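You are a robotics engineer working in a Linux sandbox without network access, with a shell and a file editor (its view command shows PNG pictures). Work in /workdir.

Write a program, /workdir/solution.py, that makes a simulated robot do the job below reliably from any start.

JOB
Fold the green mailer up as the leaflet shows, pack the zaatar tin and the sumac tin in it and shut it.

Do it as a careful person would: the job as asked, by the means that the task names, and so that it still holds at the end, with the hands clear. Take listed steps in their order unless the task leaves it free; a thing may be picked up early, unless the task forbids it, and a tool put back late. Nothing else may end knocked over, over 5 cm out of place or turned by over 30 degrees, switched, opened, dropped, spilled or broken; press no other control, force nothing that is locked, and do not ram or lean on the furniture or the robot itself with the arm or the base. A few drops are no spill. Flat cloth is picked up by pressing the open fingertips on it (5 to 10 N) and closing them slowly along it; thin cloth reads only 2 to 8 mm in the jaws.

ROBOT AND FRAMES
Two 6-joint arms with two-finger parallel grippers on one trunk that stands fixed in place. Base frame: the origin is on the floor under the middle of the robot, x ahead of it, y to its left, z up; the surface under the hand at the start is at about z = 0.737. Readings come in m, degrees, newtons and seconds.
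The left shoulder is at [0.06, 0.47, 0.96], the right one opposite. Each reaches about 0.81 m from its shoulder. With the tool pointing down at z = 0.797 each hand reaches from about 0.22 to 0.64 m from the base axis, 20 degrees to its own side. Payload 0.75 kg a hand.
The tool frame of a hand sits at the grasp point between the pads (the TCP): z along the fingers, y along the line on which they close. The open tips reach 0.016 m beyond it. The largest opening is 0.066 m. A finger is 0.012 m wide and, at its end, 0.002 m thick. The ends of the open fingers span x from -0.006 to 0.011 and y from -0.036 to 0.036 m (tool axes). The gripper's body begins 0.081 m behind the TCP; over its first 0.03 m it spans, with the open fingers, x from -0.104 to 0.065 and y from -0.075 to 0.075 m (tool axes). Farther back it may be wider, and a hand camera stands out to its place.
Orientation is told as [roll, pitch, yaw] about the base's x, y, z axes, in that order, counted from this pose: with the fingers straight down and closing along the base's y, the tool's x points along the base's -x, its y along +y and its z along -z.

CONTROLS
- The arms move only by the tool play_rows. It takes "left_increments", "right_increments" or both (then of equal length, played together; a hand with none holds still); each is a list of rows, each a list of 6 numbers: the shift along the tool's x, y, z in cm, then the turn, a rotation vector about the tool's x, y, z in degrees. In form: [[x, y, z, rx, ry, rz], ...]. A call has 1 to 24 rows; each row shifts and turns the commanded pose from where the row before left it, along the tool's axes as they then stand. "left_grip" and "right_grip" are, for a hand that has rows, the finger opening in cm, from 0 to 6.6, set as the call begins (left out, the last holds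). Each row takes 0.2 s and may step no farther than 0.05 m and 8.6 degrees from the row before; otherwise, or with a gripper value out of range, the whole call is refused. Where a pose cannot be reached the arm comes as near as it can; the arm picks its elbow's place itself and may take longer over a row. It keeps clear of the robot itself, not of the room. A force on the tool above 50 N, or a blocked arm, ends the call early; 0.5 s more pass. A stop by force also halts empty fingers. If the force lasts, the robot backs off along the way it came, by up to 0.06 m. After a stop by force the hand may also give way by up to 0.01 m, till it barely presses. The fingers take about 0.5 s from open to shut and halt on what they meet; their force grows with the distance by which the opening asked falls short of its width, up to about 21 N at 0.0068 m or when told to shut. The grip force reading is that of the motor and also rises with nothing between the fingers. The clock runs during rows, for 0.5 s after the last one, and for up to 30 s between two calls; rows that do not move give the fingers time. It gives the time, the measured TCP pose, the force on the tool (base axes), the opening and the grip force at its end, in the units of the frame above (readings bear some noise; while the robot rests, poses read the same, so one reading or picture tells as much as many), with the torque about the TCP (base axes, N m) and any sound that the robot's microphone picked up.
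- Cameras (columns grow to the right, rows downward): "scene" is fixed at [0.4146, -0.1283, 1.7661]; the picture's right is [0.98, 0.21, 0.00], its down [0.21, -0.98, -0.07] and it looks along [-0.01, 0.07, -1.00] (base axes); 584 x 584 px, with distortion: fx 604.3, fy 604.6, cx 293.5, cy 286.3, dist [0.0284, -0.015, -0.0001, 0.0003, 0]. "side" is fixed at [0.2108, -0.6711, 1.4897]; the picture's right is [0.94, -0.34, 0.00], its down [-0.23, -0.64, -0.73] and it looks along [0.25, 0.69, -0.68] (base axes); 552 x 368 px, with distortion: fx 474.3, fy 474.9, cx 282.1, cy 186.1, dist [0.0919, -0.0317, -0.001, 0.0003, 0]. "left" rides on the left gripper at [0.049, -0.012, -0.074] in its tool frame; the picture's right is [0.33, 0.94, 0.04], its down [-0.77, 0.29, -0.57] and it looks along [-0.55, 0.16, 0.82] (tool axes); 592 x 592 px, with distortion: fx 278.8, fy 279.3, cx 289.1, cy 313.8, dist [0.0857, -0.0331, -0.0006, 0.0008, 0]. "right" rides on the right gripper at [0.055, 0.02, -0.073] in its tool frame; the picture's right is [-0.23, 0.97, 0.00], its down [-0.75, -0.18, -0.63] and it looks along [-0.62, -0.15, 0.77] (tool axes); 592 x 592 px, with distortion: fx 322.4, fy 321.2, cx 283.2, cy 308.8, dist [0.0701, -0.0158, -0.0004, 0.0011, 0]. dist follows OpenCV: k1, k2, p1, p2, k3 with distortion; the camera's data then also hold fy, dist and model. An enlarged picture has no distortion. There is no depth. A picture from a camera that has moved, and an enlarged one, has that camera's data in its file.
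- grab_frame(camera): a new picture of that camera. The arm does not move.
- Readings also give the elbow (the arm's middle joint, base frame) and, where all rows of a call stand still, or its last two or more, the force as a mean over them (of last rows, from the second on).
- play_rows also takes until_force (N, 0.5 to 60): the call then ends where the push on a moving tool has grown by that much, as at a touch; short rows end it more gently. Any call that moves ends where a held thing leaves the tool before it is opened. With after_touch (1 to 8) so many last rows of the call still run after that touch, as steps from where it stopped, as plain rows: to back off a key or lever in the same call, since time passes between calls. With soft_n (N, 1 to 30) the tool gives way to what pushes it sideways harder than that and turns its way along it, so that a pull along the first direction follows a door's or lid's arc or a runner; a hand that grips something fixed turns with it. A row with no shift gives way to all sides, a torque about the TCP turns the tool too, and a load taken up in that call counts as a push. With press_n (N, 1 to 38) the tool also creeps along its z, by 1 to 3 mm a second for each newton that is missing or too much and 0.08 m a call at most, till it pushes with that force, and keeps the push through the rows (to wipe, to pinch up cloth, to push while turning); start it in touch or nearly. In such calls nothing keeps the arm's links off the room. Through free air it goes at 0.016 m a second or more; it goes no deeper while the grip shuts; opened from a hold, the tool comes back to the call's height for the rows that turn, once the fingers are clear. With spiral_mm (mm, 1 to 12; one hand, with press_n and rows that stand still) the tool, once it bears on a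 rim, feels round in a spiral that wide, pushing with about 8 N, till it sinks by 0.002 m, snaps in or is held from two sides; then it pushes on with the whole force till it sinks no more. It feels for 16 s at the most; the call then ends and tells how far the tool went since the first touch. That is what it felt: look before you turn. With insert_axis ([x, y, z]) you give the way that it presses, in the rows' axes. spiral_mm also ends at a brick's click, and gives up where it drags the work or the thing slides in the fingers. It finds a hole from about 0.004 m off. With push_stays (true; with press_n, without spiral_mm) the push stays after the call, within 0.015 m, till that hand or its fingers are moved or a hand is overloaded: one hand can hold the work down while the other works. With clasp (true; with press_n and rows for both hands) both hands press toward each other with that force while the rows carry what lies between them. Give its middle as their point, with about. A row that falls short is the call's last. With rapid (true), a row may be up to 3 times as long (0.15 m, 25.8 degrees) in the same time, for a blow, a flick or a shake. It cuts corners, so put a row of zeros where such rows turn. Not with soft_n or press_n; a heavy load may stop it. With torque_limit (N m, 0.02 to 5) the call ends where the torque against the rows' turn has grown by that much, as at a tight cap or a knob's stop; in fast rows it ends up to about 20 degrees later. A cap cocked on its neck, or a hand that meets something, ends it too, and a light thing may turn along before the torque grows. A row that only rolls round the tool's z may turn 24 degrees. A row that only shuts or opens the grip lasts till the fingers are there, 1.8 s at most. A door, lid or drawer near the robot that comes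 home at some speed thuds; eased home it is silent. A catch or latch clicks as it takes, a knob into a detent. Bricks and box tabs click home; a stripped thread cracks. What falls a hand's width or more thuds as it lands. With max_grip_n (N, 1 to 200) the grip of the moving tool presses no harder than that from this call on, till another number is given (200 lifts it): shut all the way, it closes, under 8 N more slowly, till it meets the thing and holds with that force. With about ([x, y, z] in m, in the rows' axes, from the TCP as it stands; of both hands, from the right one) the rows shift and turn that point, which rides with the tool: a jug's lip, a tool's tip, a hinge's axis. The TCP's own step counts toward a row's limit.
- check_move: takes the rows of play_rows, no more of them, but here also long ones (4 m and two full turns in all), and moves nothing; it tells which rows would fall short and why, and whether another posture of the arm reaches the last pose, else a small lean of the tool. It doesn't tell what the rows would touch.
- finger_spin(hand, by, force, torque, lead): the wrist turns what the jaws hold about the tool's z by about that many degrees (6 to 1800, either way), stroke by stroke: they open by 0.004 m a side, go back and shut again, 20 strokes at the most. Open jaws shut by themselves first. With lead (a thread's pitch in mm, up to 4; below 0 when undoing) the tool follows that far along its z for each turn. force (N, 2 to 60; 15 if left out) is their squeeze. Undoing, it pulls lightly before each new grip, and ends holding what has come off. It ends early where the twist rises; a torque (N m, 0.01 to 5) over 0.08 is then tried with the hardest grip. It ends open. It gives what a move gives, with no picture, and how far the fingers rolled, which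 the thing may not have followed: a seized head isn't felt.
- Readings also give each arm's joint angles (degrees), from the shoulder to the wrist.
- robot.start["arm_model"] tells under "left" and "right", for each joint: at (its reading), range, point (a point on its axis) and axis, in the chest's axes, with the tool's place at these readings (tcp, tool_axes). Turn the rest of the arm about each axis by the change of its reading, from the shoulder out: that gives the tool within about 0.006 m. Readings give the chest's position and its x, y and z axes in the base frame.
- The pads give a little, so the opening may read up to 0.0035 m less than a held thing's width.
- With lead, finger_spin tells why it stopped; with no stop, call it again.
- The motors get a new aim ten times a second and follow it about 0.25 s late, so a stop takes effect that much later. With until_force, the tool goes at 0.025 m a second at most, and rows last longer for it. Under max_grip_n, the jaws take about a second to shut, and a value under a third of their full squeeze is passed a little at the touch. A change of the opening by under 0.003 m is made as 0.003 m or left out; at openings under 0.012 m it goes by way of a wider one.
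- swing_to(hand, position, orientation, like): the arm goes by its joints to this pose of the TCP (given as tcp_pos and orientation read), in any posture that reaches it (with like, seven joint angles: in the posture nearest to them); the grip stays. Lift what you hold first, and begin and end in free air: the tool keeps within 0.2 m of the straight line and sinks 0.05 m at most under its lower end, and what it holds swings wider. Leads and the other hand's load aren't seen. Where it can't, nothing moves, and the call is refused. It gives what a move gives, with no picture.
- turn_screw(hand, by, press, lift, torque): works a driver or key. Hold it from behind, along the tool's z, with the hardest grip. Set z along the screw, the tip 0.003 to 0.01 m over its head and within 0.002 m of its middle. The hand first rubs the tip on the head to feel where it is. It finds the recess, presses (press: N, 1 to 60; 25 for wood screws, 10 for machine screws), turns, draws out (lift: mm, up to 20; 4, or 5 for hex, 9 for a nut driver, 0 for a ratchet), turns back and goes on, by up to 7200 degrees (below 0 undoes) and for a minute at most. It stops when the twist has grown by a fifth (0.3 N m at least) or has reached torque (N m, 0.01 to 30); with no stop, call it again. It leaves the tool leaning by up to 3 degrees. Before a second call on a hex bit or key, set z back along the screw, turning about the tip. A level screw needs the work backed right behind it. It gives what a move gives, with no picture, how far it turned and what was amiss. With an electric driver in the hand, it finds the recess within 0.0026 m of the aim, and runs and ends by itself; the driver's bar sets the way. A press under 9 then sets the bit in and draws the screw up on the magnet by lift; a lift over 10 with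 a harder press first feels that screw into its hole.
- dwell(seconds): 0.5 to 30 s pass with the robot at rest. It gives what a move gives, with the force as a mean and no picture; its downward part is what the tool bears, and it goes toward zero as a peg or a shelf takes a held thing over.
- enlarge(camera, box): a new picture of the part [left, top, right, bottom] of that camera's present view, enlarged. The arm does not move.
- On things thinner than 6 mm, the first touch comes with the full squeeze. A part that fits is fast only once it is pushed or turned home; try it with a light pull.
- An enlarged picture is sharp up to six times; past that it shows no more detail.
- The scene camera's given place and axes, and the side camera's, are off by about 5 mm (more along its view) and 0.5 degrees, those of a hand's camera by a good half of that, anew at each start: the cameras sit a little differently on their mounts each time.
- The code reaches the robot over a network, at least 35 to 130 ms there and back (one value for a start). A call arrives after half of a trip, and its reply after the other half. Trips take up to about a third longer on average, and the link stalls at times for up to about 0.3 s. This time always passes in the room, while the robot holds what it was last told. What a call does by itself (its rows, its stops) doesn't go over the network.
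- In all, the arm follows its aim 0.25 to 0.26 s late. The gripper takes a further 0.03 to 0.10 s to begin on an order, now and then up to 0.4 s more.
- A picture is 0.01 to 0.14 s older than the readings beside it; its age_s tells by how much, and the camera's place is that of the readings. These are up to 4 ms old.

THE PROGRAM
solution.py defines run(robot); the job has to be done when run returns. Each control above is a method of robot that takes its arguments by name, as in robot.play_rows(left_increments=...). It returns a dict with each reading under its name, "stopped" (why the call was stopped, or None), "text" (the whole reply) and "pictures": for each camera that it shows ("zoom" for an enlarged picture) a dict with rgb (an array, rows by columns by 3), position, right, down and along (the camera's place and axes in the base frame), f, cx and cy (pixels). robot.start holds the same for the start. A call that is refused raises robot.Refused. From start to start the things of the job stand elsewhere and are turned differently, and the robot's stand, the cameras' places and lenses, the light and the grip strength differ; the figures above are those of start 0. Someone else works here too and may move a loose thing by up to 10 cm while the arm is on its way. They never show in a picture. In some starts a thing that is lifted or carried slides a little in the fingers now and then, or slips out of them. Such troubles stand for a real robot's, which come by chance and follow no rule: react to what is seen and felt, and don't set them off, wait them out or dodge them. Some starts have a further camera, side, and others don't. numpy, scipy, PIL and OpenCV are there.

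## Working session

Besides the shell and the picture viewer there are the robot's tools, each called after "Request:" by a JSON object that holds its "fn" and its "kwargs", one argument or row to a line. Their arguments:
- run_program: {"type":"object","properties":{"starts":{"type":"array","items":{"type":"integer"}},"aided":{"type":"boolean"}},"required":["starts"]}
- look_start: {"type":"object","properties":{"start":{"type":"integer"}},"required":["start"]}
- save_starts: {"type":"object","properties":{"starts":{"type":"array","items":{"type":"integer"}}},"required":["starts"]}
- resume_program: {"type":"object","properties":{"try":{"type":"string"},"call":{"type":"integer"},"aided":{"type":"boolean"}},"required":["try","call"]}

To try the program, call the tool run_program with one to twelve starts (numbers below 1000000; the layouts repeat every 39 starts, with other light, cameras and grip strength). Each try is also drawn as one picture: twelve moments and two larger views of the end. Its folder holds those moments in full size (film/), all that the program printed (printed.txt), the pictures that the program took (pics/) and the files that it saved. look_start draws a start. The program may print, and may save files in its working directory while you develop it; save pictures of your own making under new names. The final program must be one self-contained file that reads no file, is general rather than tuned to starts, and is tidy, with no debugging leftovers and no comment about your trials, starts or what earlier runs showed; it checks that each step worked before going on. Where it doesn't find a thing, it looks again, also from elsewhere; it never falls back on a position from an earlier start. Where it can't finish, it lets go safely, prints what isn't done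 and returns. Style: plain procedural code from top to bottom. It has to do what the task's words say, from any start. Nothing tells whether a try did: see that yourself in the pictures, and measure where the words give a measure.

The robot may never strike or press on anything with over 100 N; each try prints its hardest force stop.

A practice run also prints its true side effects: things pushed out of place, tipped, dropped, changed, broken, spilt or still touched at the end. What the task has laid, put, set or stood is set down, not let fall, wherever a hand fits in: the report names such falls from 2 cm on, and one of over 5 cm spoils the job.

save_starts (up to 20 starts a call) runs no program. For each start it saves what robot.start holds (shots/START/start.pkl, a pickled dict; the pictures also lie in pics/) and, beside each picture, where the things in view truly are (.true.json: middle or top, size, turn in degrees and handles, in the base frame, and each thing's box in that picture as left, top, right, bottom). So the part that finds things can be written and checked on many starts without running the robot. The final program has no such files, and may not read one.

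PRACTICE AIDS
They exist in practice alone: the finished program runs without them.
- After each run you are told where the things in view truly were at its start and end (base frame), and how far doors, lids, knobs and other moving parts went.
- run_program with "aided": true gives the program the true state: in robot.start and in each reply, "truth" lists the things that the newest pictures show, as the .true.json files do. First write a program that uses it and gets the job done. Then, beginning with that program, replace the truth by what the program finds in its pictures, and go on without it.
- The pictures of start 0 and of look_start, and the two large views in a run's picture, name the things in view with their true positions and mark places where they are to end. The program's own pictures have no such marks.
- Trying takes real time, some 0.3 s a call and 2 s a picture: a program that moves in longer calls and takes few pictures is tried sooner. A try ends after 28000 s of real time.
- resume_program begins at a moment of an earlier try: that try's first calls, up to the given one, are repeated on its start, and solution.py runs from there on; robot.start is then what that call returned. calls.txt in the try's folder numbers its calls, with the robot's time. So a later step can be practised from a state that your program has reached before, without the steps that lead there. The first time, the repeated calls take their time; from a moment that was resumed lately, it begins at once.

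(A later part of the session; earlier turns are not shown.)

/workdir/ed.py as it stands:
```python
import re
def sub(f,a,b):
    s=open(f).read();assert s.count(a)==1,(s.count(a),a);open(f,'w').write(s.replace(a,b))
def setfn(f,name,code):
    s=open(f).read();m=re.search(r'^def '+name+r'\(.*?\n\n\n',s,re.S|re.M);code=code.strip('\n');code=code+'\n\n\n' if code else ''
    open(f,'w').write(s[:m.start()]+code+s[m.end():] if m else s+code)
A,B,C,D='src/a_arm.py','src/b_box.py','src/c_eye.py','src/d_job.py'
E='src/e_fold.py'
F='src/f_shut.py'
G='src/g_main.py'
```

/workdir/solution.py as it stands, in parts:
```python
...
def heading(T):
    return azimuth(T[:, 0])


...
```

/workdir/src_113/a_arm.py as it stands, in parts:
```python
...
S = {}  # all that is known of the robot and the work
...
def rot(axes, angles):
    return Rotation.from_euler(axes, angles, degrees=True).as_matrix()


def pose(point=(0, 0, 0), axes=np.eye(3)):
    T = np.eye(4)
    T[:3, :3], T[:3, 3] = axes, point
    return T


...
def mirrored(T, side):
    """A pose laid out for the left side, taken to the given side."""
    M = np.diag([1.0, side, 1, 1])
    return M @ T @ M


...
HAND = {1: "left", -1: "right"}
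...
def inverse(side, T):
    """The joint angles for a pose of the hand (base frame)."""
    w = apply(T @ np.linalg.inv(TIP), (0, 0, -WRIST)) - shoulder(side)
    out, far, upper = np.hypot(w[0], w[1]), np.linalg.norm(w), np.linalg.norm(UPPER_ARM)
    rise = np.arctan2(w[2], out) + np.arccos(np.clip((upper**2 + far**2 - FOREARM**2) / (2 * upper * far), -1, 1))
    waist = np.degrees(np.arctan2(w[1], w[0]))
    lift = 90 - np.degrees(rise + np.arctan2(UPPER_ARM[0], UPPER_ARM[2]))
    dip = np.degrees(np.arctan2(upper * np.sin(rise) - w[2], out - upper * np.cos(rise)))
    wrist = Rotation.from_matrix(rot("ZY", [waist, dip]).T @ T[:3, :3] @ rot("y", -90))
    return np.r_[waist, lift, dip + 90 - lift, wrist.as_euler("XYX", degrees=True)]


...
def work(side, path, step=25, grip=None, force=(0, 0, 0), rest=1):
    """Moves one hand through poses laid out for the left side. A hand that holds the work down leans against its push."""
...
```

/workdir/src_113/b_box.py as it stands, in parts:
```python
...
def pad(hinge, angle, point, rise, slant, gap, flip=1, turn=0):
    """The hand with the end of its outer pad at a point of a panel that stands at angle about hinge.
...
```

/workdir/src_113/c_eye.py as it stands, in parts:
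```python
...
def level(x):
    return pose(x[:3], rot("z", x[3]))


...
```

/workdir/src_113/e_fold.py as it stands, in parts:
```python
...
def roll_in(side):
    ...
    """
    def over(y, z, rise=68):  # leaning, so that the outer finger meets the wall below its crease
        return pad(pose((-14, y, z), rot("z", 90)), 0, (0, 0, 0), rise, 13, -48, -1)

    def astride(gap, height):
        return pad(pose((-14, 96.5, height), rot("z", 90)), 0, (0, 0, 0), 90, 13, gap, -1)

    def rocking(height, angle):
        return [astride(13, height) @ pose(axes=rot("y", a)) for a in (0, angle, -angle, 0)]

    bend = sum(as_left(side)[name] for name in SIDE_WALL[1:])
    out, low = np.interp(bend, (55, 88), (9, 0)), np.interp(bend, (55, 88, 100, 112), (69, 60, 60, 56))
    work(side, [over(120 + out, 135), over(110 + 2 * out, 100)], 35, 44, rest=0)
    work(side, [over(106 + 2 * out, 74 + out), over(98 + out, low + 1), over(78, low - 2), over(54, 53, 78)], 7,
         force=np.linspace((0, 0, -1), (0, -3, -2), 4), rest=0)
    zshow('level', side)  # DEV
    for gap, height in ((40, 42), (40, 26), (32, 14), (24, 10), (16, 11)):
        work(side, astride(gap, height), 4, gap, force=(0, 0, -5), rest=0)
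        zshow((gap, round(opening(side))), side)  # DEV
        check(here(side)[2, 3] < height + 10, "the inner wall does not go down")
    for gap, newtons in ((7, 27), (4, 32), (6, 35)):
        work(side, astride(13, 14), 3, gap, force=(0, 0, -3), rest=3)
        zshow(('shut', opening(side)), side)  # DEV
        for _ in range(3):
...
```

```bash
cd /workdir && grep -n "def level" -A6 src/*.py; grep -n "def pad" -A12 src/*.py; grep -n "def carry" -A16 src/*.py; cat > tmp/q.py <<'E'
import sys,warnings;warnings.simplefilter('ignore')
for f in 'a_arm b_box c_eye d_job e_fold f_shut g_main'.split(): exec(open(f'src/{f}.py').read())
np.set_printoptions(suppress=True,precision=0,linewidth=200)
S['offsets']={g:np.zeros(6) for g in HAND}
def over(y, z, rise=68,sl=13): return pad(pose((-14, y, z), rot("z", 90)), 0, (0, 0, 0), rise, sl, -48, -1)
for y in (-85,-110,-135):
  for dx,dh,r,sl in ((0,0,68,13),(-12,0,68,13),(-30,0,68,13),(0,5,68,13),(0,10,68,13),(0,0,72,13),(0,0,76,13),(0,0,68,10),(0,0,68,16),(0,0,68,20)):
    box=level((394+dx,y,743,-2-y/17+dh))
    T=box@mirrored(over(98,61,r,sl),-1)
    print(y,dx,dh,r,sl,inverse(-1,T)%[1e9,1e9,1e9,1e9,1e9,360] if 0 else np.r_[inverse(-1,T)[:5],inverse(-1,T)[5]%360],T[:3,2]*100)
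E
python tmp/q.py
```

```text
src/c_eye.py:130:def level(x):
src/c_eye.py-131-    return pose(x[:3], rot("z", x[3]))
src/c_eye.py-132-
src/c_eye.py-133-
src/c_eye.py-134-def fit_box(pictures, box, angles, radii=(16, 8, 4, 3)):
src/c_eye.py-135-    """The mailer's place on the table that fits these pictures, and the number of good points."""
src/c_eye.py-136-    for radius in radii:
--
src/e_fold.py:294:def level_fingers(point):
src/e_fold.py-295-    """The fingers reach in from the side with their lower edge level and its end at point."""
src/e_fold.py-296-    return tool(point, 70, 90, -90) @ pose((-6, 0, 0))
src/e_fold.py-297-
src/e_fold.py-298-
src/e_fold.py-299-def iron_top(side):
src/e_fold.py-300-    """The shut fingers lay the side wall's top over the ears and press its crease in."""
src/b_box.py:52:def pad(hinge, angle, point, rise, slant, gap, flip=1, turn=0):
src/b_box.py-53-    """The hand with the end of its outer pad at a point of a panel that stands at angle about hinge.
src/b_box.py-54-
src/b_box.py-55-    The hand itself stands at the angle rise about the hinge, slants along it and is turned about the
src/b_box.py-56-    upright. The fingers are gap apart; flip is the direction along the hinge in which the camera sits.
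src/b_box.py-57-    """
src/b_box.py-58-    z = -np.array([cos(rise) * cos(slant), sin(slant), sin(rise) * cos(slant)])
src/b_box.py-59-    y = -flip * np.array([-sin(rise), 0, cos(rise)])
src/b_box.py-60-    axes = rot("z", turn) @ np.c_[np.cross(y, z), y, z]
src/b_box.py-61-    return hinge @ pose(rot("y", -angle) @ point, axes) @ pose((0, -flip * gap / 2, 0))
src/b_box.py-62-
src/b_box.py-63-
src/f_shut.py:3:def carry(side, goal):
src/f_shut.py-4-    """The hand that holds the mailer slides it to goal (base frame)."""
src/f_shut.py-5-    way = difference(S["box"], goal)
src/f_shut.py-6-    move({side: [twist(way * part) @ aimed(side) for part in np.linspace(0, 1, 5)]}, 12, force={side: (0, 0, -2)})
src/f_shut.py-7-    S["box"] = goal
src/f_shut.py-8-
src/f_shut.py-9-
src/f_shut.py-10-def grasping(top, turn=0):
src/f_shut.py-11-    """The left hand round a tin whose top is there (mailer's frame)."""
src/f_shut.py-12-    return level((*top, turn)) @ tool((2, 0, -17), 15, 180, 180)
src/f_shut.py-13-
src/f_shut.py-14-
src/f_shut.py-15-def take_tin(name):
src/f_shut.py-16-    """Grips a tin where its neighbour and the trunk leave room. Gives the hand's pose."""
src/f_shut.py-17-    top, other = (apply(np.linalg.inv(S["box"]), S["tins"][which]) for which in (name, TINS[name == TINS[0]]))
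src/f_shut.py-18-
src/f_shut.py-19-    def ease(turn):
-85 0 0 68 13 [ 33.  18. 124.  38.  19. 178.] [ 21.  38. -90.]
-85 -12 0 68 13 [ 34.  17. 126.  40.  18. 178.] [ 21.  38. -90.]
-85 -30 0 68 13 [ 36.  15. 129.  41.  16. 178.] [ 21.  38. -90.]
-85 0 5 68 13 [ 31.  20. 121.  40.  23. 171.] [ 17.  39. -90.]
-85 0 10 68 13 [ 29.  22. 118.  40.  27. 165.] [ 14.  41. -90.]
-85 0 0 72 13 [ 35.  18. 122.  23.  20. 194.] [ 21.  31. -93.]
-85 0 0 76 13 [ 37.  18. 120.  10.  23. 207.] [ 21.  25. -95.]
-85 0 0 68 10 [ 32.  19. 122.  37.  23. 179.] [ 15.  38. -91.]
-85 0 0 68 16 [ 34.  18. 126.  41.  14. 177.] [ 26.  37. -89.]
-85 0 0 68 20 [ 36.  17. 129.  48.   8. 171.] [ 32.  37. -87.]
-110 0 0 68 13 [ 29.  17. 126.  43.  21. 169.] [ 20.  38. -90.]
-110 -12 0 68 13 [ 30.  16. 128.  44.  19. 168.] [ 20.  38. -90.]
-110 -30 0 68 13 [ 32.  14. 132.  47.  18. 167.] [ 20.  38. -90.]
-110 0 5 68 13 [ 27.  19. 123.  43.  25. 163.] [ 16.  40. -90.]
-110 0 10 68 13 [ 25.  21. 119.  41.  29. 158.] [ 13.  41. -90.]
-110 0 0 72 13 [ 31.  17. 125.  28.  21. 184.] [ 20.  32. -93.]
-110 0 0 76 13 [ 33.  17. 123.  15.  23. 197.] [ 21.  25. -95.]
-110 0 0 68 10 [ 28.  18. 124.  40.  25. 171.] [ 14.  38. -91.]
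-110 0 0 68 16 [ 30.  16. 128.  48.  16. 164.] [ 25.  38. -89.]
-110 0 0 68 20 [ 31.  16. 131.  60.  11. 153.] [ 31.  38. -87.]
-135 0 0 68 13 [ 24.  16. 128.  46.  23. 160.] [ 19.  39. -90.]
-135 -12 0 68 13 [ 25.  15. 130.  48.  22. 159.] [ 19.  39. -90.]
-135 -30 0 68 13 [ 27.  13. 134.  50.  20. 157.] [ 19.  39. -90.]
-135 0 5 68 13 [ 22.  18. 124.  44.  27. 156.] [ 15.  40. -90.]
-135 0 10 68 13 [ 21.  20. 120.  42.  31. 152.] [ 12.  41. -90.]
-135 0 0 72 13 [ 26.  16. 126.  32.  22. 174.] [ 19.  32. -93.]
-135 0 0 76 13 [ 29.  15. 125.  19.  23. 188.] [ 20.  26. -95.]
-135 0 0 68 10 [ 23.  17. 125.  42.  27. 164.] [ 13.  38. -91.]
-135 0 0 68 16 [ 25.  15. 130.  52.  19. 155.] [ 24.  39. -89.]
-135 0 0 68 20 [ 26.  15. 133.  66.  13. 142.] [ 30.  39. -87.]
```

```bash
cd /workdir && cat > tmp/e.py <<'E'
from ed import *
sub(A,'''    return np.r_[waist, lift, dip + 90 - lift, wrist.as_euler("XYX", degrees=True)]
''','''    q = np.r_[waist, lift, dip + 90 - lift, wrist.as_euler("XYX", degrees=True)]
    q[5] -= 360 * (side < 0 and q[5] > 165)  # the right wrist works near its lower end, so such a pose lies just past that
    return q
''')
sub(E,'''    def over(y, z, rise=68):  # leaning, so that the outer finger meets the wall below its crease
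        return pad(''','''    def over(y, z, rise):
        return pad(''')
sub(E,'''    work(side, [over(120 + out, 135), over(110 + 2 * out, 100)], 35, 44, rest=0)
    work(side, [over(106 + 2 * out, 74 + out), over(98 + out, low + 1), over(78, low - 2), over(54, 53, 78)], 7,
         force=np.linspace((0, 0, -1), (0, -3, -2), 4), rest=0)
''','''    for rise in range(68, 79):  # leaning as far as the wrist allows, so that the outer finger meets the wall below its crease
        if 0 < side * inverse(side, S["box"] @ mirrored(over(98, low, rise), side))[5] < 172:
            break
    places = ((120 + out, 135), (110 + 2 * out, 100), (106 + 2 * out, 74 + out), (98 + out, low + 1), (78, low - 2))
    path = [over(y, z, rise) for y, z in places] + [over(54, 53, 78)]
    work(side, path[:2], 35, 44, rest=0)
    work(side, path[2:], 7, force=np.linspace((0, 0, -1), (0, -3, -2), 4), rest=0)
''')
E
PYTHONPATH=. python tmp/e.py && python tmp/dryall.py 0 -35 -85 -110 -135 -160 2>&1 | grep -E "q6|lean" | grep -v push_box_aside
cat > tmp/q.py <<'E'
import sys,warnings;warnings.simplefilter('ignore')
for f in 'a_arm b_box c_eye d_job e_fold f_shut g_main'.split(): exec(open(f'src/{f}.py').read())
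S['offsets']={g:np.zeros(6) for g in HAND}
def over(y, z, rise=68,sl=13): return pad(pose((-14, y, z), rot("z", 90)), 0, (0, 0, 0), rise, sl, -48, -1)
for y in (0,-35,-85,-110,-135,-160):
    print(y,[round(inverse(1,level((394,y,743,-2-y/17+dh))@over(98,61))[5]) for dh in (-10,0,10)])
E
python tmp/q.py; grep -h "^ *cal\|cal " runs/114_*/printed.txt | head; grep -c . runs/114_start228/printed.txt; grep -E "table|board|blank" runs/114_start228/printed.txt | head -20
```

```text
0 crease_back_wall push_over R [('lean', (3.0), [29.0, 66.0, 11.0, 25.0, 93.0, -44.0])]
0 lift_side_wall raise_side L [('q6', (126.0), (169.0))]
-35 crease_back_wall push_over R [('lean', (1.0), [26.0, 59.0, 24.0, 26.0, 89.0, -51.0])]
-85 fold_ears sweep_ear R [('q6', (190.0), (265.0))]
-85 lift_side_wall prise_up R [('q6', (197.0), (219.0))]
-85 lift_side_wall bear R [('q6', (199.0), (199.0))]
-85 lock_side_wall roll_in R [('q6', (190.0), (251.0))]
-110 fold_ears sweep_ear R [('q6', (184.0), (255.0)), ('lean', (1.0), [23.0, 20.0, 127.0, 40.0, 32.0, -176.0])]
-110 lift_side_wall prise_up R [('q6', (192.0), (215.0))]
-110 lift_side_wall bear R [('q6', (193.0), (193.0))]
-110 lock_side_wall roll_in R [('q6', (191.0), (249.0))]
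-135 lift_back_wall hold_down L [('lean', (1.0), [-66.0, 43.0, 84.0, -19.0, 27.0, 33.0]), ('body', (-1.0))]
-135 lift_back_wall lift_back_wall L [('lean', (1.0), [-66.0, 44.0, 84.0, -19.0, 26.0, 34.0]), ('body', (-1.0))]
-135 fold_ears sweep_ear R [('q6', (179.0), (242.0)), ('lean', (3.0), [19.0, 20.0, 128.0, 39.0, 33.0, -181.0])]
-135 lift_side_wall prise_up R [('q6', (186.0), (211.0))]
-135 lift_side_wall bear R [('q6', (187.0), (187.0))]
-135 lock_side_wall roll_in R [('q6', (190.0), (245.0))]
-160 lift_back_wall hold_down L [('lean', (3.0), [-68.0, 49.0, 77.0, -15.0, 28.0, 26.0]), ('body', (-4.0))]
-160 lift_back_wall lift_back_wall L [('lean', (3.0), [-68.0, 49.0, 77.0, -15.0, 28.0, 26.0]), ('body', (-4.0))]
-160 crease_back_wall look L [('lean', (4.0), [-59.0, 65.0, 11.0, -1.0, 109.0, -7.0])]
-160 fold_ears look L [('lean', (4.0), [-59.0, 65.0, 11.0, -1.0, 109.0, -7.0])]
-160 fold_ears sweep_ear L [('lean', (6.0), [-62.0, 79.0, 11.0, 17.0, 69.0, 80.0]), ('body', (11.0))]
-160 fold_ears sweep_ear R [('q6', (174.0), (227.0)), ('lean', (5.0), [14.0, 20.0, 128.0, 38.0, 35.0, -186.0])]
-160 lift_side_wall prise_up R [('q6', (180.0), (206.0)), ('lean', (3.0), [16.0, 26.0, 119.0, 10.0, 35.0, -180.0])]
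-160 lift_side_wall bear R [('q6', (182.0), (182.0)), ('lean', (2.0), [18.0, 26.0, 119.0, 10.0, 35.0, -178.0])]
-160 lock_side_wall look L [('lean', (4.0), [-59.0, 65.0, 11.0, -1.0, 109.0, -7.0])]
-160 lock_side_wall roll_in R [('q6', (184.0), (241.0)), ('lean', (1.0), [24.0, 12.0, 126.0, 17.0, 27.0, -176.0])]
-160 lift_side_wall look L [('lean', (4.0), [-59.0, 65.0, 11.0, -1.0, 109.0, -7.0])]
-160 lift_side_wall raise_side L [('lean', (3.0), [-65.0, 74.0, 11.0, 8.0, 75.0, 105.0])]
-160 lock_side_wall roll_in L [('lean', (6.0), [-65.0, 76.0, 11.0, 12.0, 89.0, 108.0])]
-160 centre_box look L [('lean', (4.0), [-59.0, 65.0, 11.0, -1.0, 109.0, -7.0])]
0 [173, 153, 121]
-35 [162, 138, 108]
-85 [145, 121, 95]
-110 [138, 114, 90]
-135 [131, 108, 86]
-160 [125, 104, 84]
0
```

```bash
cd /workdir && cat src/dev.py | head -60; cat > tmp/far.py <<'E'
_ft=feel_table
def feel_table(x,y):
    S['nft']=S.get('nft',0)+1
    return S['nft']>3 and _ft(x,y)
_ri=roll_in
def roll_in(side):
    r=_ri(side);print('roll',side,S['box'][:2,3].round(),round(heading(S['box'])),'clicks',S['clicks'],r);return r
E
sh b.sh "run=115" tmp/far.py; tail -12 solution.py
```

```text
import os;os.environ.update(OMP_NUM_THREADS="1");cv2.setNumThreads(1)
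import pickle
np.set_printoptions(suppress=True,precision=1,linewidth=200)
TN={'front':'front wall','back':'back wall','lid':'lid','tuck':'tuck flap'}
for g,n in HAND.items():
    TN.update({('outer',g):n+' outer wall',('top',g):n+' wall top',('inner',g):n+' inner wall',('front ear',g):n+' front ear',('back ear',g):n+' back ear',('wing',g):n+' lid wing'})
def short(k): return k if isinstance(k,str) else k[0].replace('front ','f').replace('back ','b')+'.LR'[k[1]]
def truth(r=None): return {t['name'].replace('green mailer','').strip():t for t in (r or S['reply']).get('truth',[])}
def true_box(r=None):
    T=truth(r);m=T[''];return level((*(np.array(m['centre'])*1000),m['yaw']+90))
def show(tag,hs=(),r=None):
    T=TR;m=truth(r).get('');A=S.setdefault('true',{});ch=[]
    for k,v in TN.items():
        if v in T and abs(T[v]['now']-A.get(k,0))>0.9: ch.append(f"{short(k)}={T[v]['now']:.0f}");A[k]=T[v]['now']
    b=''
    if m:
        d=difference(S['box'],true_box(r))[[0,1,2,5]].round().astype(int).tolist()+[m['tilt']]
        if d!=S.get('lastd'): b='box'+str(d).replace(' ','')
        S['lastd']=d
    f=lambda a:str(np.round(a).astype(int).tolist()).replace(' ','')
    log(tag,*['.LR'[g]+'e'+f((here(g)-aimed(g))[:3,3])+'F'+f(S['reply'][HAND[g]+'_wrist_force']) for g in hs],b,*ch,*[l for l in S['reply']['text'].split('\n') if l and not l.startswith(('left','right','chest','t:'))])
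TR={};CNT=[0]
class Spy:
    def __init__(s,rb): s.rb=rb;s.start=rb and rb.start;s.Refused=rb and rb.Refused
    def __getattr__(s,n):
        def f(**k):
            r=getattr(s.rb,n)(**k);TR.update({k:dict(v,n=CNT[0]) for k,v in truth(r).items()} if 'truth' in r else {});CNT[0]+=n=='check_move'
            if any(w in r['text'].lower() for w in('click','sound','thud','crack')): log('SOUND',{k:v for k,v in r.items() if 'sound' in k or 'hear' in k})
            return r
        return f
def save(tag='state'):
    pickle.dump({k:v for k,v in S.items() if k not in('robot',)},open(tag+'.pkl','wb'));log('saved',tag,'t',S['reply']['t'])
def load(robot,run,tag='state'):
    import glob
    S.update(pickle.load(open(f'/workdir/runs/{run}/{tag}.pkl','rb')));S['robot']=Spy(robot)
def snap(name='side',r=170):
    return zoom(name,apply(S['box'],[(x,y,z) for x in(-r*.7,r*.7) for y in(-r,r) for z in(0,r)]))
def tangles():
    T=TR;A=dict(S['angles'])
    for k,v in TN.items():
        if v in T: A[k]=T[v]['now']
    return A
def keep(p,tag):
    n=S['nk']=S.get('nk',0)+1
    pickle.dump(dict(pics=[{k:v for k,v in q.items() if k not in('smooth','card','trust')} for q in p],box=S['box'],angles=dict(S['angles']),tag=tag,true={k:TR[v]['now'] for k,v in TN.items() if v in TR and TR[v]['n']>CNT[0]-len(p)},hands={g:here(g) for g in HAND},gaps={g:opening(g) for g in HAND}),open(f'look{n:02d}.pkl','wb'))
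def tlook(sides,tag=''):
    """aided stand-in for look()"""
    P=[hand_picture(g) for g in sides]+[snap('scene',215)];T=TR
    if S.get('zs'): zshow('',sides[0])
    for k,v in TN.items():
        if v in T: S['angles'][k]=T[v]['now']
    if '' in T:
        tb=level((*(np.array(T['']['centre'])*1000),T['']['yaw']+90))
        if 'toff' not in S: S['toff']=S['box']@np.linalg.inv(tb)
        d=difference(S['box'],S['toff']@tb);S['box']=S['box']@level((d[0],d[1],0,d[5]))
    print('LOOK',tag,*[f'{short(k)}={v:.0f}' for k,v in S['angles'].items() if abs(v)>1.5 and abs(v-S.get('la',{}).get(k,0))>.9],'' in T and (d[[0,1,5]].round().astype(int).tolist(),T['']['tilt']));S['la']=dict(S['angles'])
    keep(P,tag)
def zshow(tag,g,cam='side'):
    hs=[g] if g else HAND
    if not S.get('zs'): return show(tag,hs)
    C=S.setdefault('cameras',{})
    if name not in C: C[name]=S["robot"].grab_frame(camera=name)["pictures"][name]
    whole=C[name];pixels=np.clip(project(whole, around, stated_pose(whole)), 0, whole["rgb"].shape[1::-1])
    return S["robot"].enlarge(camera=name, box=[int(v) for v in (*pixels.min(0), *pixels.max(0))])
OPT.update(run=115)
_ft=feel_table
def feel_table(x,y):
    S['nft']=S.get('nft',0)+1
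    return S['nft']>3 and _ft(x,y)
_ri=roll_in
def roll_in(side):
    r=_ri(side);print('roll',side,S['box'][:2,3].round(),round(heading(S['box'])),'clicks',S['clicks'],r);return r
```

Request:
{"fn": "run_program", "kwargs": {
  "starts": [267,300,301,302,303,304]
}}

```text
start 267: the program crashed; ended at 0 s after 0 calls; force stops 0; side effects: none; picture: runs/115_start267/film.png
truly, at the start (base frame, m): green mailer middle [0.305, -0.34, 0.747], turned -100.0 degrees; zaatar tin middle [0.368, 0.038, 0.771], turned 174.0 degrees; green mailer inside top [0.309, -0.341, 0.748], turned -100.0 degrees; sumac tin middle [0.367, -0.05, 0.771], turned -137.0 degrees; narrow beech board middle [0.377, -0.019, 0.751], turned 164.0 degrees; green mailer left inner wall middle [0.337, -0.161, 0.747], turned to 0.0 degrees (shut 90.0, open 0.0); green mailer left wall top middle [0.332, -0.191, 0.747], turned to 0.0 degrees (shut 90.0, open 0.0); green mailer left front ear middle [0.241, -0.211, 0.747], turned to -0.0 degrees (shut 90.0, open 0.0); green mailer left outer wall middle [0.326, -0.221, 0.747], turned to -0.0 degrees (shut 90.0, open 0.0); green mailer right outer wall middle [0.284, -0.459, 0.747], turned to -0.0 degrees (shut 90.0, open 0.0); green mailer left back ear middle [0.409, -0.241, 0.747], turned to 0.0 degrees (shut 90.0, open 0.0); green mailer front wall middle [0.22, -0.325, 0.747], turned to 0.0 degrees (shut 90.0, open 0.0); green mailer right wall top middle [0.278, -0.49, 0.747], turned to 0.0 degrees (shut 90.0, open 0.0); green mailer right front ear middle [0.201, -0.439, 0.747], turned to -0.0 degrees (shut 90.0, open 0.0); green mailer back wall middle [0.39, -0.355, 0.747], turned to -0.0 degrees (shut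 90.0, open 0.0); green mailer right back ear middle [0.368, -0.469, 0.747], turned to 0.0 degrees (shut 90.0, open 0.0)
truly, at the end (base frame, m): green mailer middle [0.305, -0.34, 0.747], turned -100.0 degrees; zaatar tin middle [0.368, 0.038, 0.771], turned 174.0 degrees; green mailer inside top [0.309, -0.341, 0.748], turned -100.0 degrees; sumac tin middle [0.367, -0.05, 0.771], turned -137.0 degrees; narrow beech board middle [0.377, -0.019, 0.751], turned 164.0 degrees; green mailer left inner wall middle [0.337, -0.161, 0.747], turned to 0.0 degrees (shut 90.0, open 0.0); green mailer left wall top middle [0.332, -0.191, 0.747], turned to 0.0 degrees (shut 90.0, open 0.0); green mailer left front ear middle [0.241, -0.211, 0.747], turned to -0.0 degrees (shut 90.0, open 0.0); green mailer left outer wall middle [0.326, -0.221, 0.747], turned to -0.0 degrees (shut 90.0, open 0.0); green mailer right outer wall middle [0.284, -0.459, 0.747], turned to -0.0 degrees (shut 90.0, open 0.0); green mailer left back ear middle [0.409, -0.241, 0.747], turned to 0.0 degrees (shut 90.0, open 0.0); green mailer front wall middle [0.22, -0.325, 0.747], turned to 0.0 degrees (shut 90.0, open 0.0); green mailer right wall top middle [0.278, -0.49, 0.747], turned to 0.0 degrees (shut 90.0, open 0.0); green mailer right front ear middle [0.201, -0.439, 0.747], turned to -0.0 degrees (shut 90.0, open 0.0); green mailer back wall middle [0.39, -0.355, 0.747], turned to -0.0 degrees (shut 90.0, open 0.0); green mailer right back ear middle [0.368, -0.469, 0.747], turned to 0.0 degrees (shut 90.0, open 0.0)
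truly, parts that move: green mailer left inner wall turns from 90 (shut) to 0 (open) degrees: 0 at the start, 0 to 0 on the way, 0 at the end; green mailer left wall top turns from 90 (shut) to 0 (open) degrees: 0 at the start, 0 to 0 on the way, 0 at the end; green mailer left front ear turns from 90 (shut) to 0 (open) degrees: -0 at the start, -0 to -0 on the way, -0 at the end; green mailer left outer wall turns from 90 (shut) to 0 (open) degrees: -0 at the start, -0 to -0 on the way, -0 at the end; green mailer right outer wall turns from 90 (shut) to 0 (open) degrees: -0 at the start, -0 to -0 on the way, -0 at the end; green mailer left back ear turns from 90 (shut) to 0 (open) degrees: 0 at the start, 0 to 0 on the way, 0 at the end; green mailer front wall turns from 90 (shut) to 0 (open) degrees: 0 at the start, 0 to 0 on the way, 0 at the end; green mailer right wall top turns from 90 (shut) to 0 (open) degrees: 0 at the start, 0 to 0 on the way, 0 at the end
Traceback (most recent call last):
  File "solution.py", line 1867, in run
    if not stage(robot, done): continue  # DEV
           ~~~~~^^^^^^^^^^^^^
  File "solution.py", line 1973, in stage
    if 'run' in OPT: load(robot,OPT['run'],OPT.get('tag',f's{n}'))
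                     ~~~~^^^^^^^^^^^^^^^^^^^^^^^^^^^^^^^^^^^^^^^^^
  File "solution.py", line 1913, in load
    S.update(pickle.load(open(f'/workdir/runs/{run}/{tag}.pkl','rb')));S['robot']=Spy(robot)
                         ~~~~^^^^^^^^^^^^^^^^^^^^^^^^^^^^^^^^^^^^^^^
FileNotFoundError: [Errno 2] No such file or directory: '/workdir/runs/115/s0.pkl'

start 300: the program crashed; ended at 0 s after 0 calls; force stops 0; side effects: none; picture: runs/115_start300/film.png
truly, at the start (base frame, m): green mailer middle [0.327, -0.068, 0.741], turned -85.0 degrees; zaatar tin middle [0.282, 0.284, 0.764], turned -113.0 degrees; green mailer inside top [0.331, -0.067, 0.742], turned -85.0 degrees; sumac tin middle [0.355, 0.295, 0.764], turned 153.0 degrees; green mailer back wall middle [0.414, -0.06, 0.741], turned to -0.0 degrees (shut 90.0, open 0.0); green mailer right outer wall middle [0.337, -0.188, 0.741], turned to -0.0 degrees (shut 90.0, open 0.0); green mailer front wall middle [0.241, -0.075, 0.741], turned to 0.0 degrees (shut 90.0, open 0.0); green mailer right back ear middle [0.422, -0.176, 0.741], turned to 0.0 degrees (shut 90.0, open 0.0); green mailer right wall top middle [0.34, -0.219, 0.741], turned to 0.0 degrees (shut 90.0, open 0.0); green mailer right front ear middle [0.252, -0.19, 0.741], turned to -0.0 degrees (shut 90.0, open 0.0); green mailer left outer wall middle [0.317, 0.053, 0.741], turned to -0.0 degrees (shut 90.0, open 0.0); green mailer left back ear middle [0.403, 0.055, 0.741], turned to 0.0 degrees (shut 90.0, open 0.0); green mailer lid middle [0.498, -0.054, 0.741], turned to -0.0 degrees (shut 90.0, open 0.0); narrow beech board middle [0.328, 0.286, 0.744], turned 80.0 degrees; green mailer right inner wall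 middle [0.342, -0.249, 0.741], turned to 0.0 degrees (shut 90.0, open 0.0); green mailer left front ear middle [0.233, 0.041, 0.741], turned to -0.0 degrees (shut 90.0, open 0.0)
truly, at the end (base frame, m): green mailer middle [0.327, -0.068, 0.741], turned -85.0 degrees; zaatar tin middle [0.282, 0.284, 0.764], turned -113.0 degrees; green mailer inside top [0.331, -0.067, 0.742], turned -85.0 degrees; sumac tin middle [0.355, 0.295, 0.764], turned 153.0 degrees; green mailer back wall middle [0.414, -0.06, 0.741], turned to -0.0 degrees (shut 90.0, open 0.0); green mailer right outer wall middle [0.337, -0.188, 0.741], turned to -0.0 degrees (shut 90.0, open 0.0); green mailer front wall middle [0.241, -0.075, 0.741], turned to 0.0 degrees (shut 90.0, open 0.0); green mailer right back ear middle [0.422, -0.176, 0.741], turned to 0.0 degrees (shut 90.0, open 0.0); green mailer right wall top middle [0.34, -0.219, 0.741], turned to 0.0 degrees (shut 90.0, open 0.0); green mailer right front ear middle [0.252, -0.19, 0.741], turned to -0.0 degrees (shut 90.0, open 0.0); green mailer left outer wall middle [0.317, 0.053, 0.741], turned to -0.0 degrees (shut 90.0, open 0.0); green mailer left back ear middle [0.403, 0.055, 0.741], turned to 0.0 degrees (shut 90.0, open 0.0); green mailer lid middle [0.498, -0.054, 0.741], turned to -0.0 degrees (shut 90.0, open 0.0); narrow beech board middle [0.328, 0.286, 0.744], turned 80.0 degrees; green mailer right inner wall middle [0.342, -0.249, 0.741], turned to 0.0 degrees (shut 90.0, open 0.0); green mailer left front ear middle [0.233, 0.041, 0.741], turned to -0.0 degrees (shut 90.0, open 0.0)
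truly, parts that move: green mailer back wall turns from 90 (shut) to 0 (open) degrees: -0 at the start, -0 to -0 on the way, -0 at the end; green mailer right outer wall turns from 90 (shut) to 0 (open) degrees: -0 at the start, -0 to -0 on the way, -0 at the end; green mailer front wall turns from 90 (shut) to 0 (open) degrees: 0 at the start, 0 to 0 on the way, 0 at the end; green mailer right back ear turns from 90 (shut) to 0 (open) degrees: 0 at the start, 0 to 0 on the way, 0 at the end; green mailer right wall top turns from 90 (shut) to 0 (open) degrees: 0 at the start, 0 to 0 on the way, 0 at the end; green mailer right front ear turns from 90 (shut) to 0 (open) degrees: -0 at the start, -0 to -0 on the way, -0 at the end; green mailer left outer wall turns from 90 (shut) to 0 (open) degrees: -0 at the start, -0 to -0 on the way, -0 at the end; green mailer left back ear turns from 90 (shut) to 0 (open) degrees: 0 at the start, 0 to 0 on the way, 0 at the end
Traceback (most recent call last):
  File "solution.py", line 1867, in run
    if not stage(robot, done): continue  # DEV
           ~~~~~^^^^^^^^^^^^^
  File "solution.py", line 1973, in stage
    if 'run' in OPT: load(robot,OPT['run'],OPT.get('tag',f's{n}'))
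                     ~~~~^^^^^^^^^^^^^^^^^^^^^^^^^^^^^^^^^^^^^^^^^
  File "solution.py", line 1913, in load
    S.update(pickle.load(open(f'/workdir/runs/{run}/{tag}.pkl','rb')));S['robot']=Spy(robot)
                         ~~~~^^^^^^^^^^^^^^^^^^^^^^^^^^^^^^^^^^^^^^^
FileNotFoundError: [Errno 2] No such file or directory: '/workdir/runs/115/s0.pkl'

start 301: the program crashed; ended at 0 s after 0 calls; force stops 0; side effects: none; picture: runs/115_start301/film.png
truly, at the start (base frame, m): green mailer middle [0.297, -0.265, 0.74], turned -78.0 degrees; zaatar tin middle [0.413, -0.004, 0.763], turned 159.0 degrees; green mailer inside top [0.301, -0.264, 0.741], turned -78.0 degrees; sumac tin middle [0.344, -0.005, 0.763], turned 97.0 degrees; green mailer left inner wall middle [0.259, -0.087, 0.74], turned to 0.0 degrees (shut 90.0, open 0.0); narrow beech board middle [0.387, 0.0, 0.743], turned -97.0 degrees; green mailer left wall top middle [0.266, -0.116, 0.74], turned to 0.0 degrees (shut 90.0, open 0.0); green mailer left outer wall middle [0.272, -0.146, 0.74], turned to -0.0 degrees (shut 90.0, open 0.0); green mailer left back ear middle [0.357, -0.134, 0.74], turned to 0.0 degrees (shut 90.0, open 0.0); green mailer left front ear middle [0.19, -0.169, 0.74], turned to -0.0 degrees (shut 90.0, open 0.0); green mailer left lid wing middle [0.445, -0.129, 0.74], turned to 0.0 degrees (shut 90.0, open 0.0); green mailer back wall middle [0.382, -0.247, 0.74], turned to -0.0 degrees (shut 90.0, open 0.0); green mailer right inner wall middle [0.335, -0.443, 0.74], turned to 0.0 degrees (shut 90.0, open 0.0); green mailer right wall top middle [0.328, -0.413, 0.74], turned to 0.0 degrees (shut 90.0, open 0.0); green mailer right back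 ear middle [0.404, -0.361, 0.74], turned to 0.0 degrees (shut 90.0, open 0.0); green mailer right outer wall middle [0.322, -0.383, 0.74], turned to -0.0 degrees (shut 90.0, open 0.0)
truly, at the end (base frame, m): green mailer middle [0.297, -0.265, 0.74], turned -78.0 degrees; zaatar tin middle [0.413, -0.004, 0.763], turned 159.0 degrees; green mailer inside top [0.301, -0.264, 0.741], turned -78.0 degrees; sumac tin middle [0.344, -0.005, 0.763], turned 97.0 degrees; green mailer left inner wall middle [0.259, -0.087, 0.74], turned to 0.0 degrees (shut 90.0, open 0.0); narrow beech board middle [0.387, 0.0, 0.743], turned -97.0 degrees; green mailer left wall top middle [0.266, -0.116, 0.74], turned to 0.0 degrees (shut 90.0, open 0.0); green mailer left outer wall middle [0.272, -0.146, 0.74], turned to -0.0 degrees (shut 90.0, open 0.0); green mailer left back ear middle [0.357, -0.134, 0.74], turned to 0.0 degrees (shut 90.0, open 0.0); green mailer left front ear middle [0.19, -0.169, 0.74], turned to -0.0 degrees (shut 90.0, open 0.0); green mailer left lid wing middle [0.445, -0.129, 0.74], turned to 0.0 degrees (shut 90.0, open 0.0); green mailer back wall middle [0.382, -0.247, 0.74], turned to -0.0 degrees (shut 90.0, open 0.0); green mailer right inner wall middle [0.335, -0.443, 0.74], turned to 0.0 degrees (shut 90.0, open 0.0); green mailer right wall top middle [0.328, -0.413, 0.74], turned to 0.0 degrees (shut 90.0, open 0.0); green mailer right back ear middle [0.404, -0.361, 0.74], turned to 0.0 degrees (shut 90.0, open 0.0); green mailer right outer wall middle [0.322, -0.383, 0.74], turned to -0.0 degrees (shut 90.0, open 0.0)
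truly, parts that move: green mailer left inner wall turns from 90 (shut) to 0 (open) degrees: 0 at the start, 0 to 0 on the way, 0 at the end; green mailer left wall top turns from 90 (shut) to 0 (open) degrees: 0 at the start, 0 to 0 on the way, 0 at the end; green mailer left outer wall turns from 90 (shut) to 0 (open) degrees: -0 at the start, -0 to -0 on the way, -0 at the end; green mailer left back ear turns from 90 (shut) to 0 (open) degrees: 0 at the start, 0 to 0 on the way, 0 at the end; green mailer left front ear turns from 90 (shut) to 0 (open) degrees: -0 at the start, -0 to -0 on the way, -0 at the end; green mailer left lid wing turns from 90 (shut) to 0 (open) degrees: 0 at the start, 0 to 0 on the way, 0 at the end; green mailer back wall turns from 90 (shut) to 0 (open) degrees: -0 at the start, -0 to -0 on the way, -0 at the end; green mailer right inner wall turns from 90 (shut) to 0 (open) degrees: 0 at the start, 0 to 0 on the way, 0 at the end
Traceback (most recent call last):
  File "solution.py", line 1867, in run
    if not stage(robot, done): continue  # DEV
           ~~~~~^^^^^^^^^^^^^
  File "solution.py", line 1973, in stage
    if 'run' in OPT: load(robot,OPT['run'],OPT.get('tag',f's{n}'))
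                     ~~~~^^^^^^^^^^^^^^^^^^^^^^^^^^^^^^^^^^^^^^^^^
  File "solution.py", line 1913, in load
    S.update(pickle.load(open(f'/workdir/runs/{run}/{tag}.pkl','rb')));S['robot']=Spy(robot)
                         ~~~~^^^^^^^^^^^^^^^^^^^^^^^^^^^^^^^^^^^^^^^
FileNotFoundError: [Errno 2] No such file or directory: '/workdir/runs/115/s0.pkl'

start 302: the program crashed; ended at 0 s after 0 calls; force stops 0; side effects: none; picture: runs/115_start302/film.png
truly, at the start (base frame, m): green mailer middle [0.263, -0.263, 0.735], turned -83.0 degrees; zaatar tin middle [0.393, 0.093, 0.758], turned 111.0 degrees; green mailer inside top [0.267, -0.262, 0.736], turned -83.0 degrees; sumac tin middle [0.301, 0.092, 0.758], turned -4.0 degrees; narrow beech board middle [0.337, 0.112, 0.738], turned -81.0 degrees; green mailer left inner wall middle [0.241, -0.082, 0.735], turned to 0.0 degrees (shut 90.0, open 0.0); green mailer right inner wall middle [0.285, -0.444, 0.735], turned to 0.0 degrees (shut 90.0, open 0.0); green mailer right back ear middle [0.361, -0.368, 0.735], turned to 0.0 degrees (shut 90.0, open 0.0); green mailer right wall top middle [0.281, -0.414, 0.735], turned to 0.0 degrees (shut 90.0, open 0.0); green mailer left wall top middle [0.245, -0.112, 0.735], turned to 0.0 degrees (shut 90.0, open 0.0); green mailer right outer wall middle [0.277, -0.383, 0.735], turned to -0.0 degrees (shut 90.0, open 0.0); green mailer right lid wing middle [0.447, -0.344, 0.735], turned to 0.0 degrees (shut 90.0, open 0.0); green mailer left back ear middle [0.334, -0.138, 0.735], turned to 0.0 degrees (shut 90.0, open 0.0); green mailer left outer wall middle [0.248, -0.143, 0.735], turned to -0.0 degrees (shut 90.0, open 0.0); green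 mailer right front ear middle [0.192, -0.388, 0.735], turned to -0.0 degrees (shut 90.0, open 0.0); green mailer left lid wing middle [0.422, -0.141, 0.735], turned to 0.0 degrees (shut 90.0, open 0.0)
truly, at the end (base frame, m): green mailer middle [0.263, -0.263, 0.735], turned -83.0 degrees; zaatar tin middle [0.393, 0.093, 0.758], turned 111.0 degrees; green mailer inside top [0.267, -0.262, 0.736], turned -83.0 degrees; sumac tin middle [0.301, 0.092, 0.758], turned -4.0 degrees; narrow beech board middle [0.337, 0.112, 0.738], turned -81.0 degrees; green mailer left inner wall middle [0.241, -0.082, 0.735], turned to 0.0 degrees (shut 90.0, open 0.0); green mailer right inner wall middle [0.285, -0.444, 0.735], turned to 0.0 degrees (shut 90.0, open 0.0); green mailer right back ear middle [0.361, -0.368, 0.735], turned to 0.0 degrees (shut 90.0, open 0.0); green mailer right wall top middle [0.281, -0.414, 0.735], turned to 0.0 degrees (shut 90.0, open 0.0); green mailer left wall top middle [0.245, -0.112, 0.735], turned to 0.0 degrees (shut 90.0, open 0.0); green mailer right outer wall middle [0.277, -0.383, 0.735], turned to -0.0 degrees (shut 90.0, open 0.0); green mailer right lid wing middle [0.447, -0.344, 0.735], turned to 0.0 degrees (shut 90.0, open 0.0); green mailer left back ear middle [0.334, -0.138, 0.735], turned to 0.0 degrees (shut 90.0, open 0.0); green mailer left outer wall middle [0.248, -0.143, 0.735], turned to -0.0 degrees (shut 90.0, open 0.0); green mailer right front ear middle [0.192, -0.388, 0.735], turned to -0.0 degrees (shut 90.0, open 0.0); green mailer left lid wing middle [0.422, -0.141, 0.735], turned to 0.0 degrees (shut 90.0, open 0.0)
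truly, parts that move: green mailer left inner wall turns from 90 (shut) to 0 (open) degrees: 0 at the start, 0 to 0 on the way, 0 at the end; green mailer right inner wall turns from 90 (shut) to 0 (open) degrees: 0 at the start, 0 to 0 on the way, 0 at the end; green mailer right back ear turns from 90 (shut) to 0 (open) degrees: 0 at the start, 0 to 0 on the way, 0 at the end; green mailer right wall top turns from 90 (shut) to 0 (open) degrees: 0 at the start, 0 to 0 on the way, 0 at the end; green mailer left wall top turns from 90 (shut) to 0 (open) degrees: 0 at the start, 0 to 0 on the way, 0 at the end; green mailer right outer wall turns from 90 (shut) to 0 (open) degrees: -0 at the start, -0 to -0 on the way, -0 at the end; green mailer right lid wing turns from 90 (shut) to 0 (open) degrees: 0 at the start, 0 to 0 on the way, 0 at the end; green mailer left back ear turns from 90 (shut) to 0 (open) degrees: 0 at the start, 0 to 0 on the way, 0 at the end
Traceback (most recent call last):
  File "solution.py", line 1867, in run
    if not stage(robot, done): continue  # DEV
           ~~~~~^^^^^^^^^^^^^
  File "solution.py", line 1973, in stage
    if 'run' in OPT: load(robot,OPT['run'],OPT.get('tag',f's{n}'))
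                     ~~~~^^^^^^^^^^^^^^^^^^^^^^^^^^^^^^^^^^^^^^^^^
  File "solution.py", line 1913, in load
    S.update(pickle.load(open(f'/workdir/runs/{run}/{tag}.pkl','rb')));S['robot']=Spy(robot)
                         ~~~~^^^^^^^^^^^^^^^^^^^^^^^^^^^^^^^^^^^^^^^
FileNotFoundError: [Errno 2] No such file or directory: '/workdir/runs/115/s0.pkl'

start 303: the program crashed; ended at 0 s after 0 calls; force stops 0; side effects: none; picture: runs/115_start303/film.png
truly, at the start (base frame, m): green mailer middle [0.329, -0.273, 0.736], turned -103.0 degrees; zaatar tin middle [0.321, 0.085, 0.76], turned -26.0 degrees; green mailer inside top [0.333, -0.274, 0.738], turned -103.0 degrees; sumac tin middle [0.425, 0.053, 0.76], turned 80.0 degrees; green mailer right outer wall middle [0.302, -0.391, 0.736], turned to -0.0 degrees (shut 90.0, open 0.0); green mailer right wall top middle [0.295, -0.421, 0.736], turned to 0.0 degrees (shut 90.0, open 0.0); green mailer right back ear middle [0.387, -0.405, 0.736], turned to 0.0 degrees (shut 90.0, open 0.0); green mailer right inner wall middle [0.289, -0.451, 0.736], turned to 0.0 degrees (shut 90.0, open 0.0); green mailer right front ear middle [0.22, -0.367, 0.736], turned to -0.0 degrees (shut 90.0, open 0.0); green mailer back wall middle [0.414, -0.293, 0.736], turned to -0.0 degrees (shut 90.0, open 0.0); green mailer front wall middle [0.245, -0.254, 0.736], turned to 0.0 degrees (shut 90.0, open 0.0); green mailer right lid wing middle [0.475, -0.411, 0.736], turned to 0.0 degrees (shut 90.0, open 0.0); narrow beech board middle [0.369, 0.089, 0.74], turned -105.0 degrees; green mailer left inner wall middle [0.37, -0.096, 0.736], turned to 0.0 degrees (shut 90.0, open 0.0); green mailer lid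 middle [0.497, -0.312, 0.736], turned to -0.0 degrees (shut 90.0, open 0.0); green mailer left wall top middle [0.363, -0.125, 0.736], turned to 0.0 degrees (shut 90.0, open 0.0)
truly, at the end (base frame, m): green mailer middle [0.329, -0.273, 0.736], turned -103.0 degrees; zaatar tin middle [0.321, 0.085, 0.76], turned -26.0 degrees; green mailer inside top [0.333, -0.274, 0.738], turned -103.0 degrees; sumac tin middle [0.425, 0.053, 0.76], turned 80.0 degrees; green mailer right outer wall middle [0.302, -0.391, 0.736], turned to -0.0 degrees (shut 90.0, open 0.0); green mailer right wall top middle [0.295, -0.421, 0.736], turned to 0.0 degrees (shut 90.0, open 0.0); green mailer right back ear middle [0.387, -0.405, 0.736], turned to 0.0 degrees (shut 90.0, open 0.0); green mailer right inner wall middle [0.289, -0.451, 0.736], turned to 0.0 degrees (shut 90.0, open 0.0); green mailer right front ear middle [0.22, -0.367, 0.736], turned to -0.0 degrees (shut 90.0, open 0.0); green mailer back wall middle [0.414, -0.293, 0.736], turned to -0.0 degrees (shut 90.0, open 0.0); green mailer front wall middle [0.245, -0.254, 0.736], turned to 0.0 degrees (shut 90.0, open 0.0); green mailer right lid wing middle [0.475, -0.411, 0.736], turned to 0.0 degrees (shut 90.0, open 0.0); narrow beech board middle [0.369, 0.089, 0.74], turned -105.0 degrees; green mailer left inner wall middle [0.37, -0.096, 0.736], turned to 0.0 degrees (shut 90.0, open 0.0); green mailer lid middle [0.497, -0.312, 0.736], turned to -0.0 degrees (shut 90.0, open 0.0); green mailer left wall top middle [0.363, -0.125, 0.736], turned to 0.0 degrees (shut 90.0, open 0.0)
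truly, parts that move: green mailer right outer wall turns from 90 (shut) to 0 (open) degrees: -0 at the start, -0 to -0 on the way, -0 at the end; green mailer right wall top turns from 90 (shut) to 0 (open) degrees: 0 at the start, 0 to 0 on the way, 0 at the end; green mailer right back ear turns from 90 (shut) to 0 (open) degrees: 0 at the start, 0 to 0 on the way, 0 at the end; green mailer right inner wall turns from 90 (shut) to 0 (open) degrees: 0 at the start, 0 to 0 on the way, 0 at the end; green mailer right front ear turns from 90 (shut) to 0 (open) degrees: -0 at the start, -0 to -0 on the way, -0 at the end; green mailer back wall turns from 90 (shut) to 0 (open) degrees: -0 at the start, -0 to -0 on the way, -0 at the end; green mailer front wall turns from 90 (shut) to 0 (open) degrees: 0 at the start, 0 to 0 on the way, 0 at the end; green mailer right lid wing turns from 90 (shut) to 0 (open) degrees: 0 at the start, 0 to 0 on the way, 0 at the end
Traceback (most recent call last):
  File "solution.py", line 1867, in run
    if not stage(robot, done): continue  # DEV
           ~~~~~^^^^^^^^^^^^^
  File "solution.py", line 1973, in stage
    if 'run' in OPT: load(robot,OPT['run'],OPT.get('tag',f's{n}'))
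                     ~~~~^^^^^^^^^^^^^^^^^^^^^^^^^^^^^^^^^^^^^^^^^
  File "solution.py", line 1913, in load
    S.update(pickle.load(open(f'/workdir/runs/{run}/{tag}.pkl','rb')));S['robot']=Spy(robot)
                         ~~~~^^^^^^^^^^^^^^^^^^^^^^^^^^^^^^^^^^^^^^^
FileNotFoundError: [Errno 2] No such file or directory: '/workdir/runs/115/s0.pkl'

start 304: the program crashed; ended at 0 s after 0 calls; force stops 0; side effects: none; picture: runs/115_start304/film.png
truly, at the start (base frame, m): green mailer middle [0.277, -0.259, 0.751], turned -91.0 degrees; zaatar tin middle [0.427, -0.012, 0.773], turned -162.0 degrees; green mailer inside top [0.281, -0.259, 0.753], turned -91.0 degrees; sumac tin middle [0.329, 0.06, 0.773], turned 98.0 degrees; narrow beech board middle [0.372, 0.028, 0.754], turned -104.0 degrees; green mailer left inner wall middle [0.282, -0.076, 0.751], turned to 0.0 degrees (shut 90.0, open 0.0); green mailer right back ear middle [0.359, -0.377, 0.751], turned to 0.0 degrees (shut 90.0, open 0.0); green mailer left wall top middle [0.281, -0.107, 0.751], turned to 0.0 degrees (shut 90.0, open 0.0); green mailer right lid wing middle [0.447, -0.365, 0.751], turned to 0.0 degrees (shut 90.0, open 0.0); green mailer right outer wall middle [0.274, -0.379, 0.751], turned to -0.0 degrees (shut 90.0, open 0.0); green mailer left back ear middle [0.365, -0.145, 0.751], turned to 0.0 degrees (shut 90.0, open 0.0); green mailer right wall top middle [0.273, -0.41, 0.751], turned to 0.0 degrees (shut 90.0, open 0.0); green mailer left outer wall middle [0.28, -0.138, 0.751], turned to -0.0 degrees (shut 90.0, open 0.0); green mailer right inner wall middle [0.272, -0.441, 0.751], turned to 0.0 degrees (shut 90.0, open 0.0); green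 mailer back wall middle [0.364, -0.261, 0.751], turned to -0.0 degrees (shut 90.0, open 0.0); green mailer lid middle [0.448, -0.263, 0.751], turned to -0.0 degrees (shut 90.0, open 0.0)
truly, at the end (base frame, m): green mailer middle [0.277, -0.259, 0.751], turned -91.0 degrees; zaatar tin middle [0.427, -0.012, 0.773], turned -162.0 degrees; green mailer inside top [0.281, -0.259, 0.753], turned -91.0 degrees; sumac tin middle [0.329, 0.06, 0.773], turned 98.0 degrees; narrow beech board middle [0.372, 0.028, 0.754], turned -104.0 degrees; green mailer left inner wall middle [0.282, -0.076, 0.751], turned to 0.0 degrees (shut 90.0, open 0.0); green mailer right back ear middle [0.359, -0.377, 0.751], turned to 0.0 degrees (shut 90.0, open 0.0); green mailer left wall top middle [0.281, -0.107, 0.751], turned to 0.0 degrees (shut 90.0, open 0.0); green mailer right lid wing middle [0.447, -0.365, 0.751], turned to 0.0 degrees (shut 90.0, open 0.0); green mailer right outer wall middle [0.274, -0.379, 0.751], turned to -0.0 degrees (shut 90.0, open 0.0); green mailer left back ear middle [0.365, -0.145, 0.751], turned to 0.0 degrees (shut 90.0, open 0.0); green mailer right wall top middle [0.273, -0.41, 0.751], turned to 0.0 degrees (shut 90.0, open 0.0); green mailer left outer wall middle [0.28, -0.138, 0.751], turned to -0.0 degrees (shut 90.0, open 0.0); green mailer right inner wall middle [0.272, -0.441, 0.751], turned to 0.0 degrees (shut 90.0, open 0.0); green mailer back wall middle [0.364, -0.261, 0.751], turned to -0.0 degrees (shut 90.0, open 0.0); green mailer lid middle [0.448, -0.263, 0.751], turned to -0.0 degrees (shut 90.0, open 0.0)
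truly, parts that move: green mailer left inner wall turns from 90 (shut) to 0 (open) degrees: 0 at the start, 0 to 0 on the way, 0 at the end; green mailer right back ear turns from 90 (shut) to 0 (open) degrees: 0 at the start, 0 to 0 on the way, 0 at the end; green mailer left wall top turns from 90 (shut) to 0 (open) degrees: 0 at the start, 0 to 0 on the way, 0 at the end; green mailer right lid wing turns from 90 (shut) to 0 (open) degrees: 0 at the start, 0 to 0 on the way, 0 at the end; green mailer right outer wall turns from 90 (shut) to 0 (open) degrees: -0 at the start, -0 to -0 on the way, -0 at the end; green mailer left back ear turns from 90 (shut) to 0 (open) degrees: 0 at the start, 0 to 0 on the way, 0 at the end; green mailer right wall top turns from 90 (shut) to 0 (open) degrees: 0 at the start, 0 to 0 on the way, 0 at the end; green mailer left outer wall turns from 90 (shut) to 0 (open) degrees: -0 at the start, -0 to -0 on the way, -0 at the end
Traceback (most recent call last):
  File "solution.py", line 1867, in run
    if not stage(robot, done): continue  # DEV
           ~~~~~^^^^^^^^^^^^^
  File "solution.py", line 1973, in stage
    if 'run' in OPT: load(robot,OPT['run'],OPT.get('tag',f's{n}'))
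                     ~~~~^^^^^^^^^^^^^^^^^^^^^^^^^^^^^^^^^^^^^^^^^
  File "solution.py", line 1913, in load
    S.update(pickle.load(open(f'/workdir/runs/{run}/{tag}.pkl','rb')));S['robot']=Spy(robot)
                         ~~~~^^^^^^^^^^^^^^^^^^^^^^^^^^^^^^^^^^^^^^^
FileNotFoundError: [Errno 2] No such file or directory: '/workdir/runs/115/s0.pkl'
```

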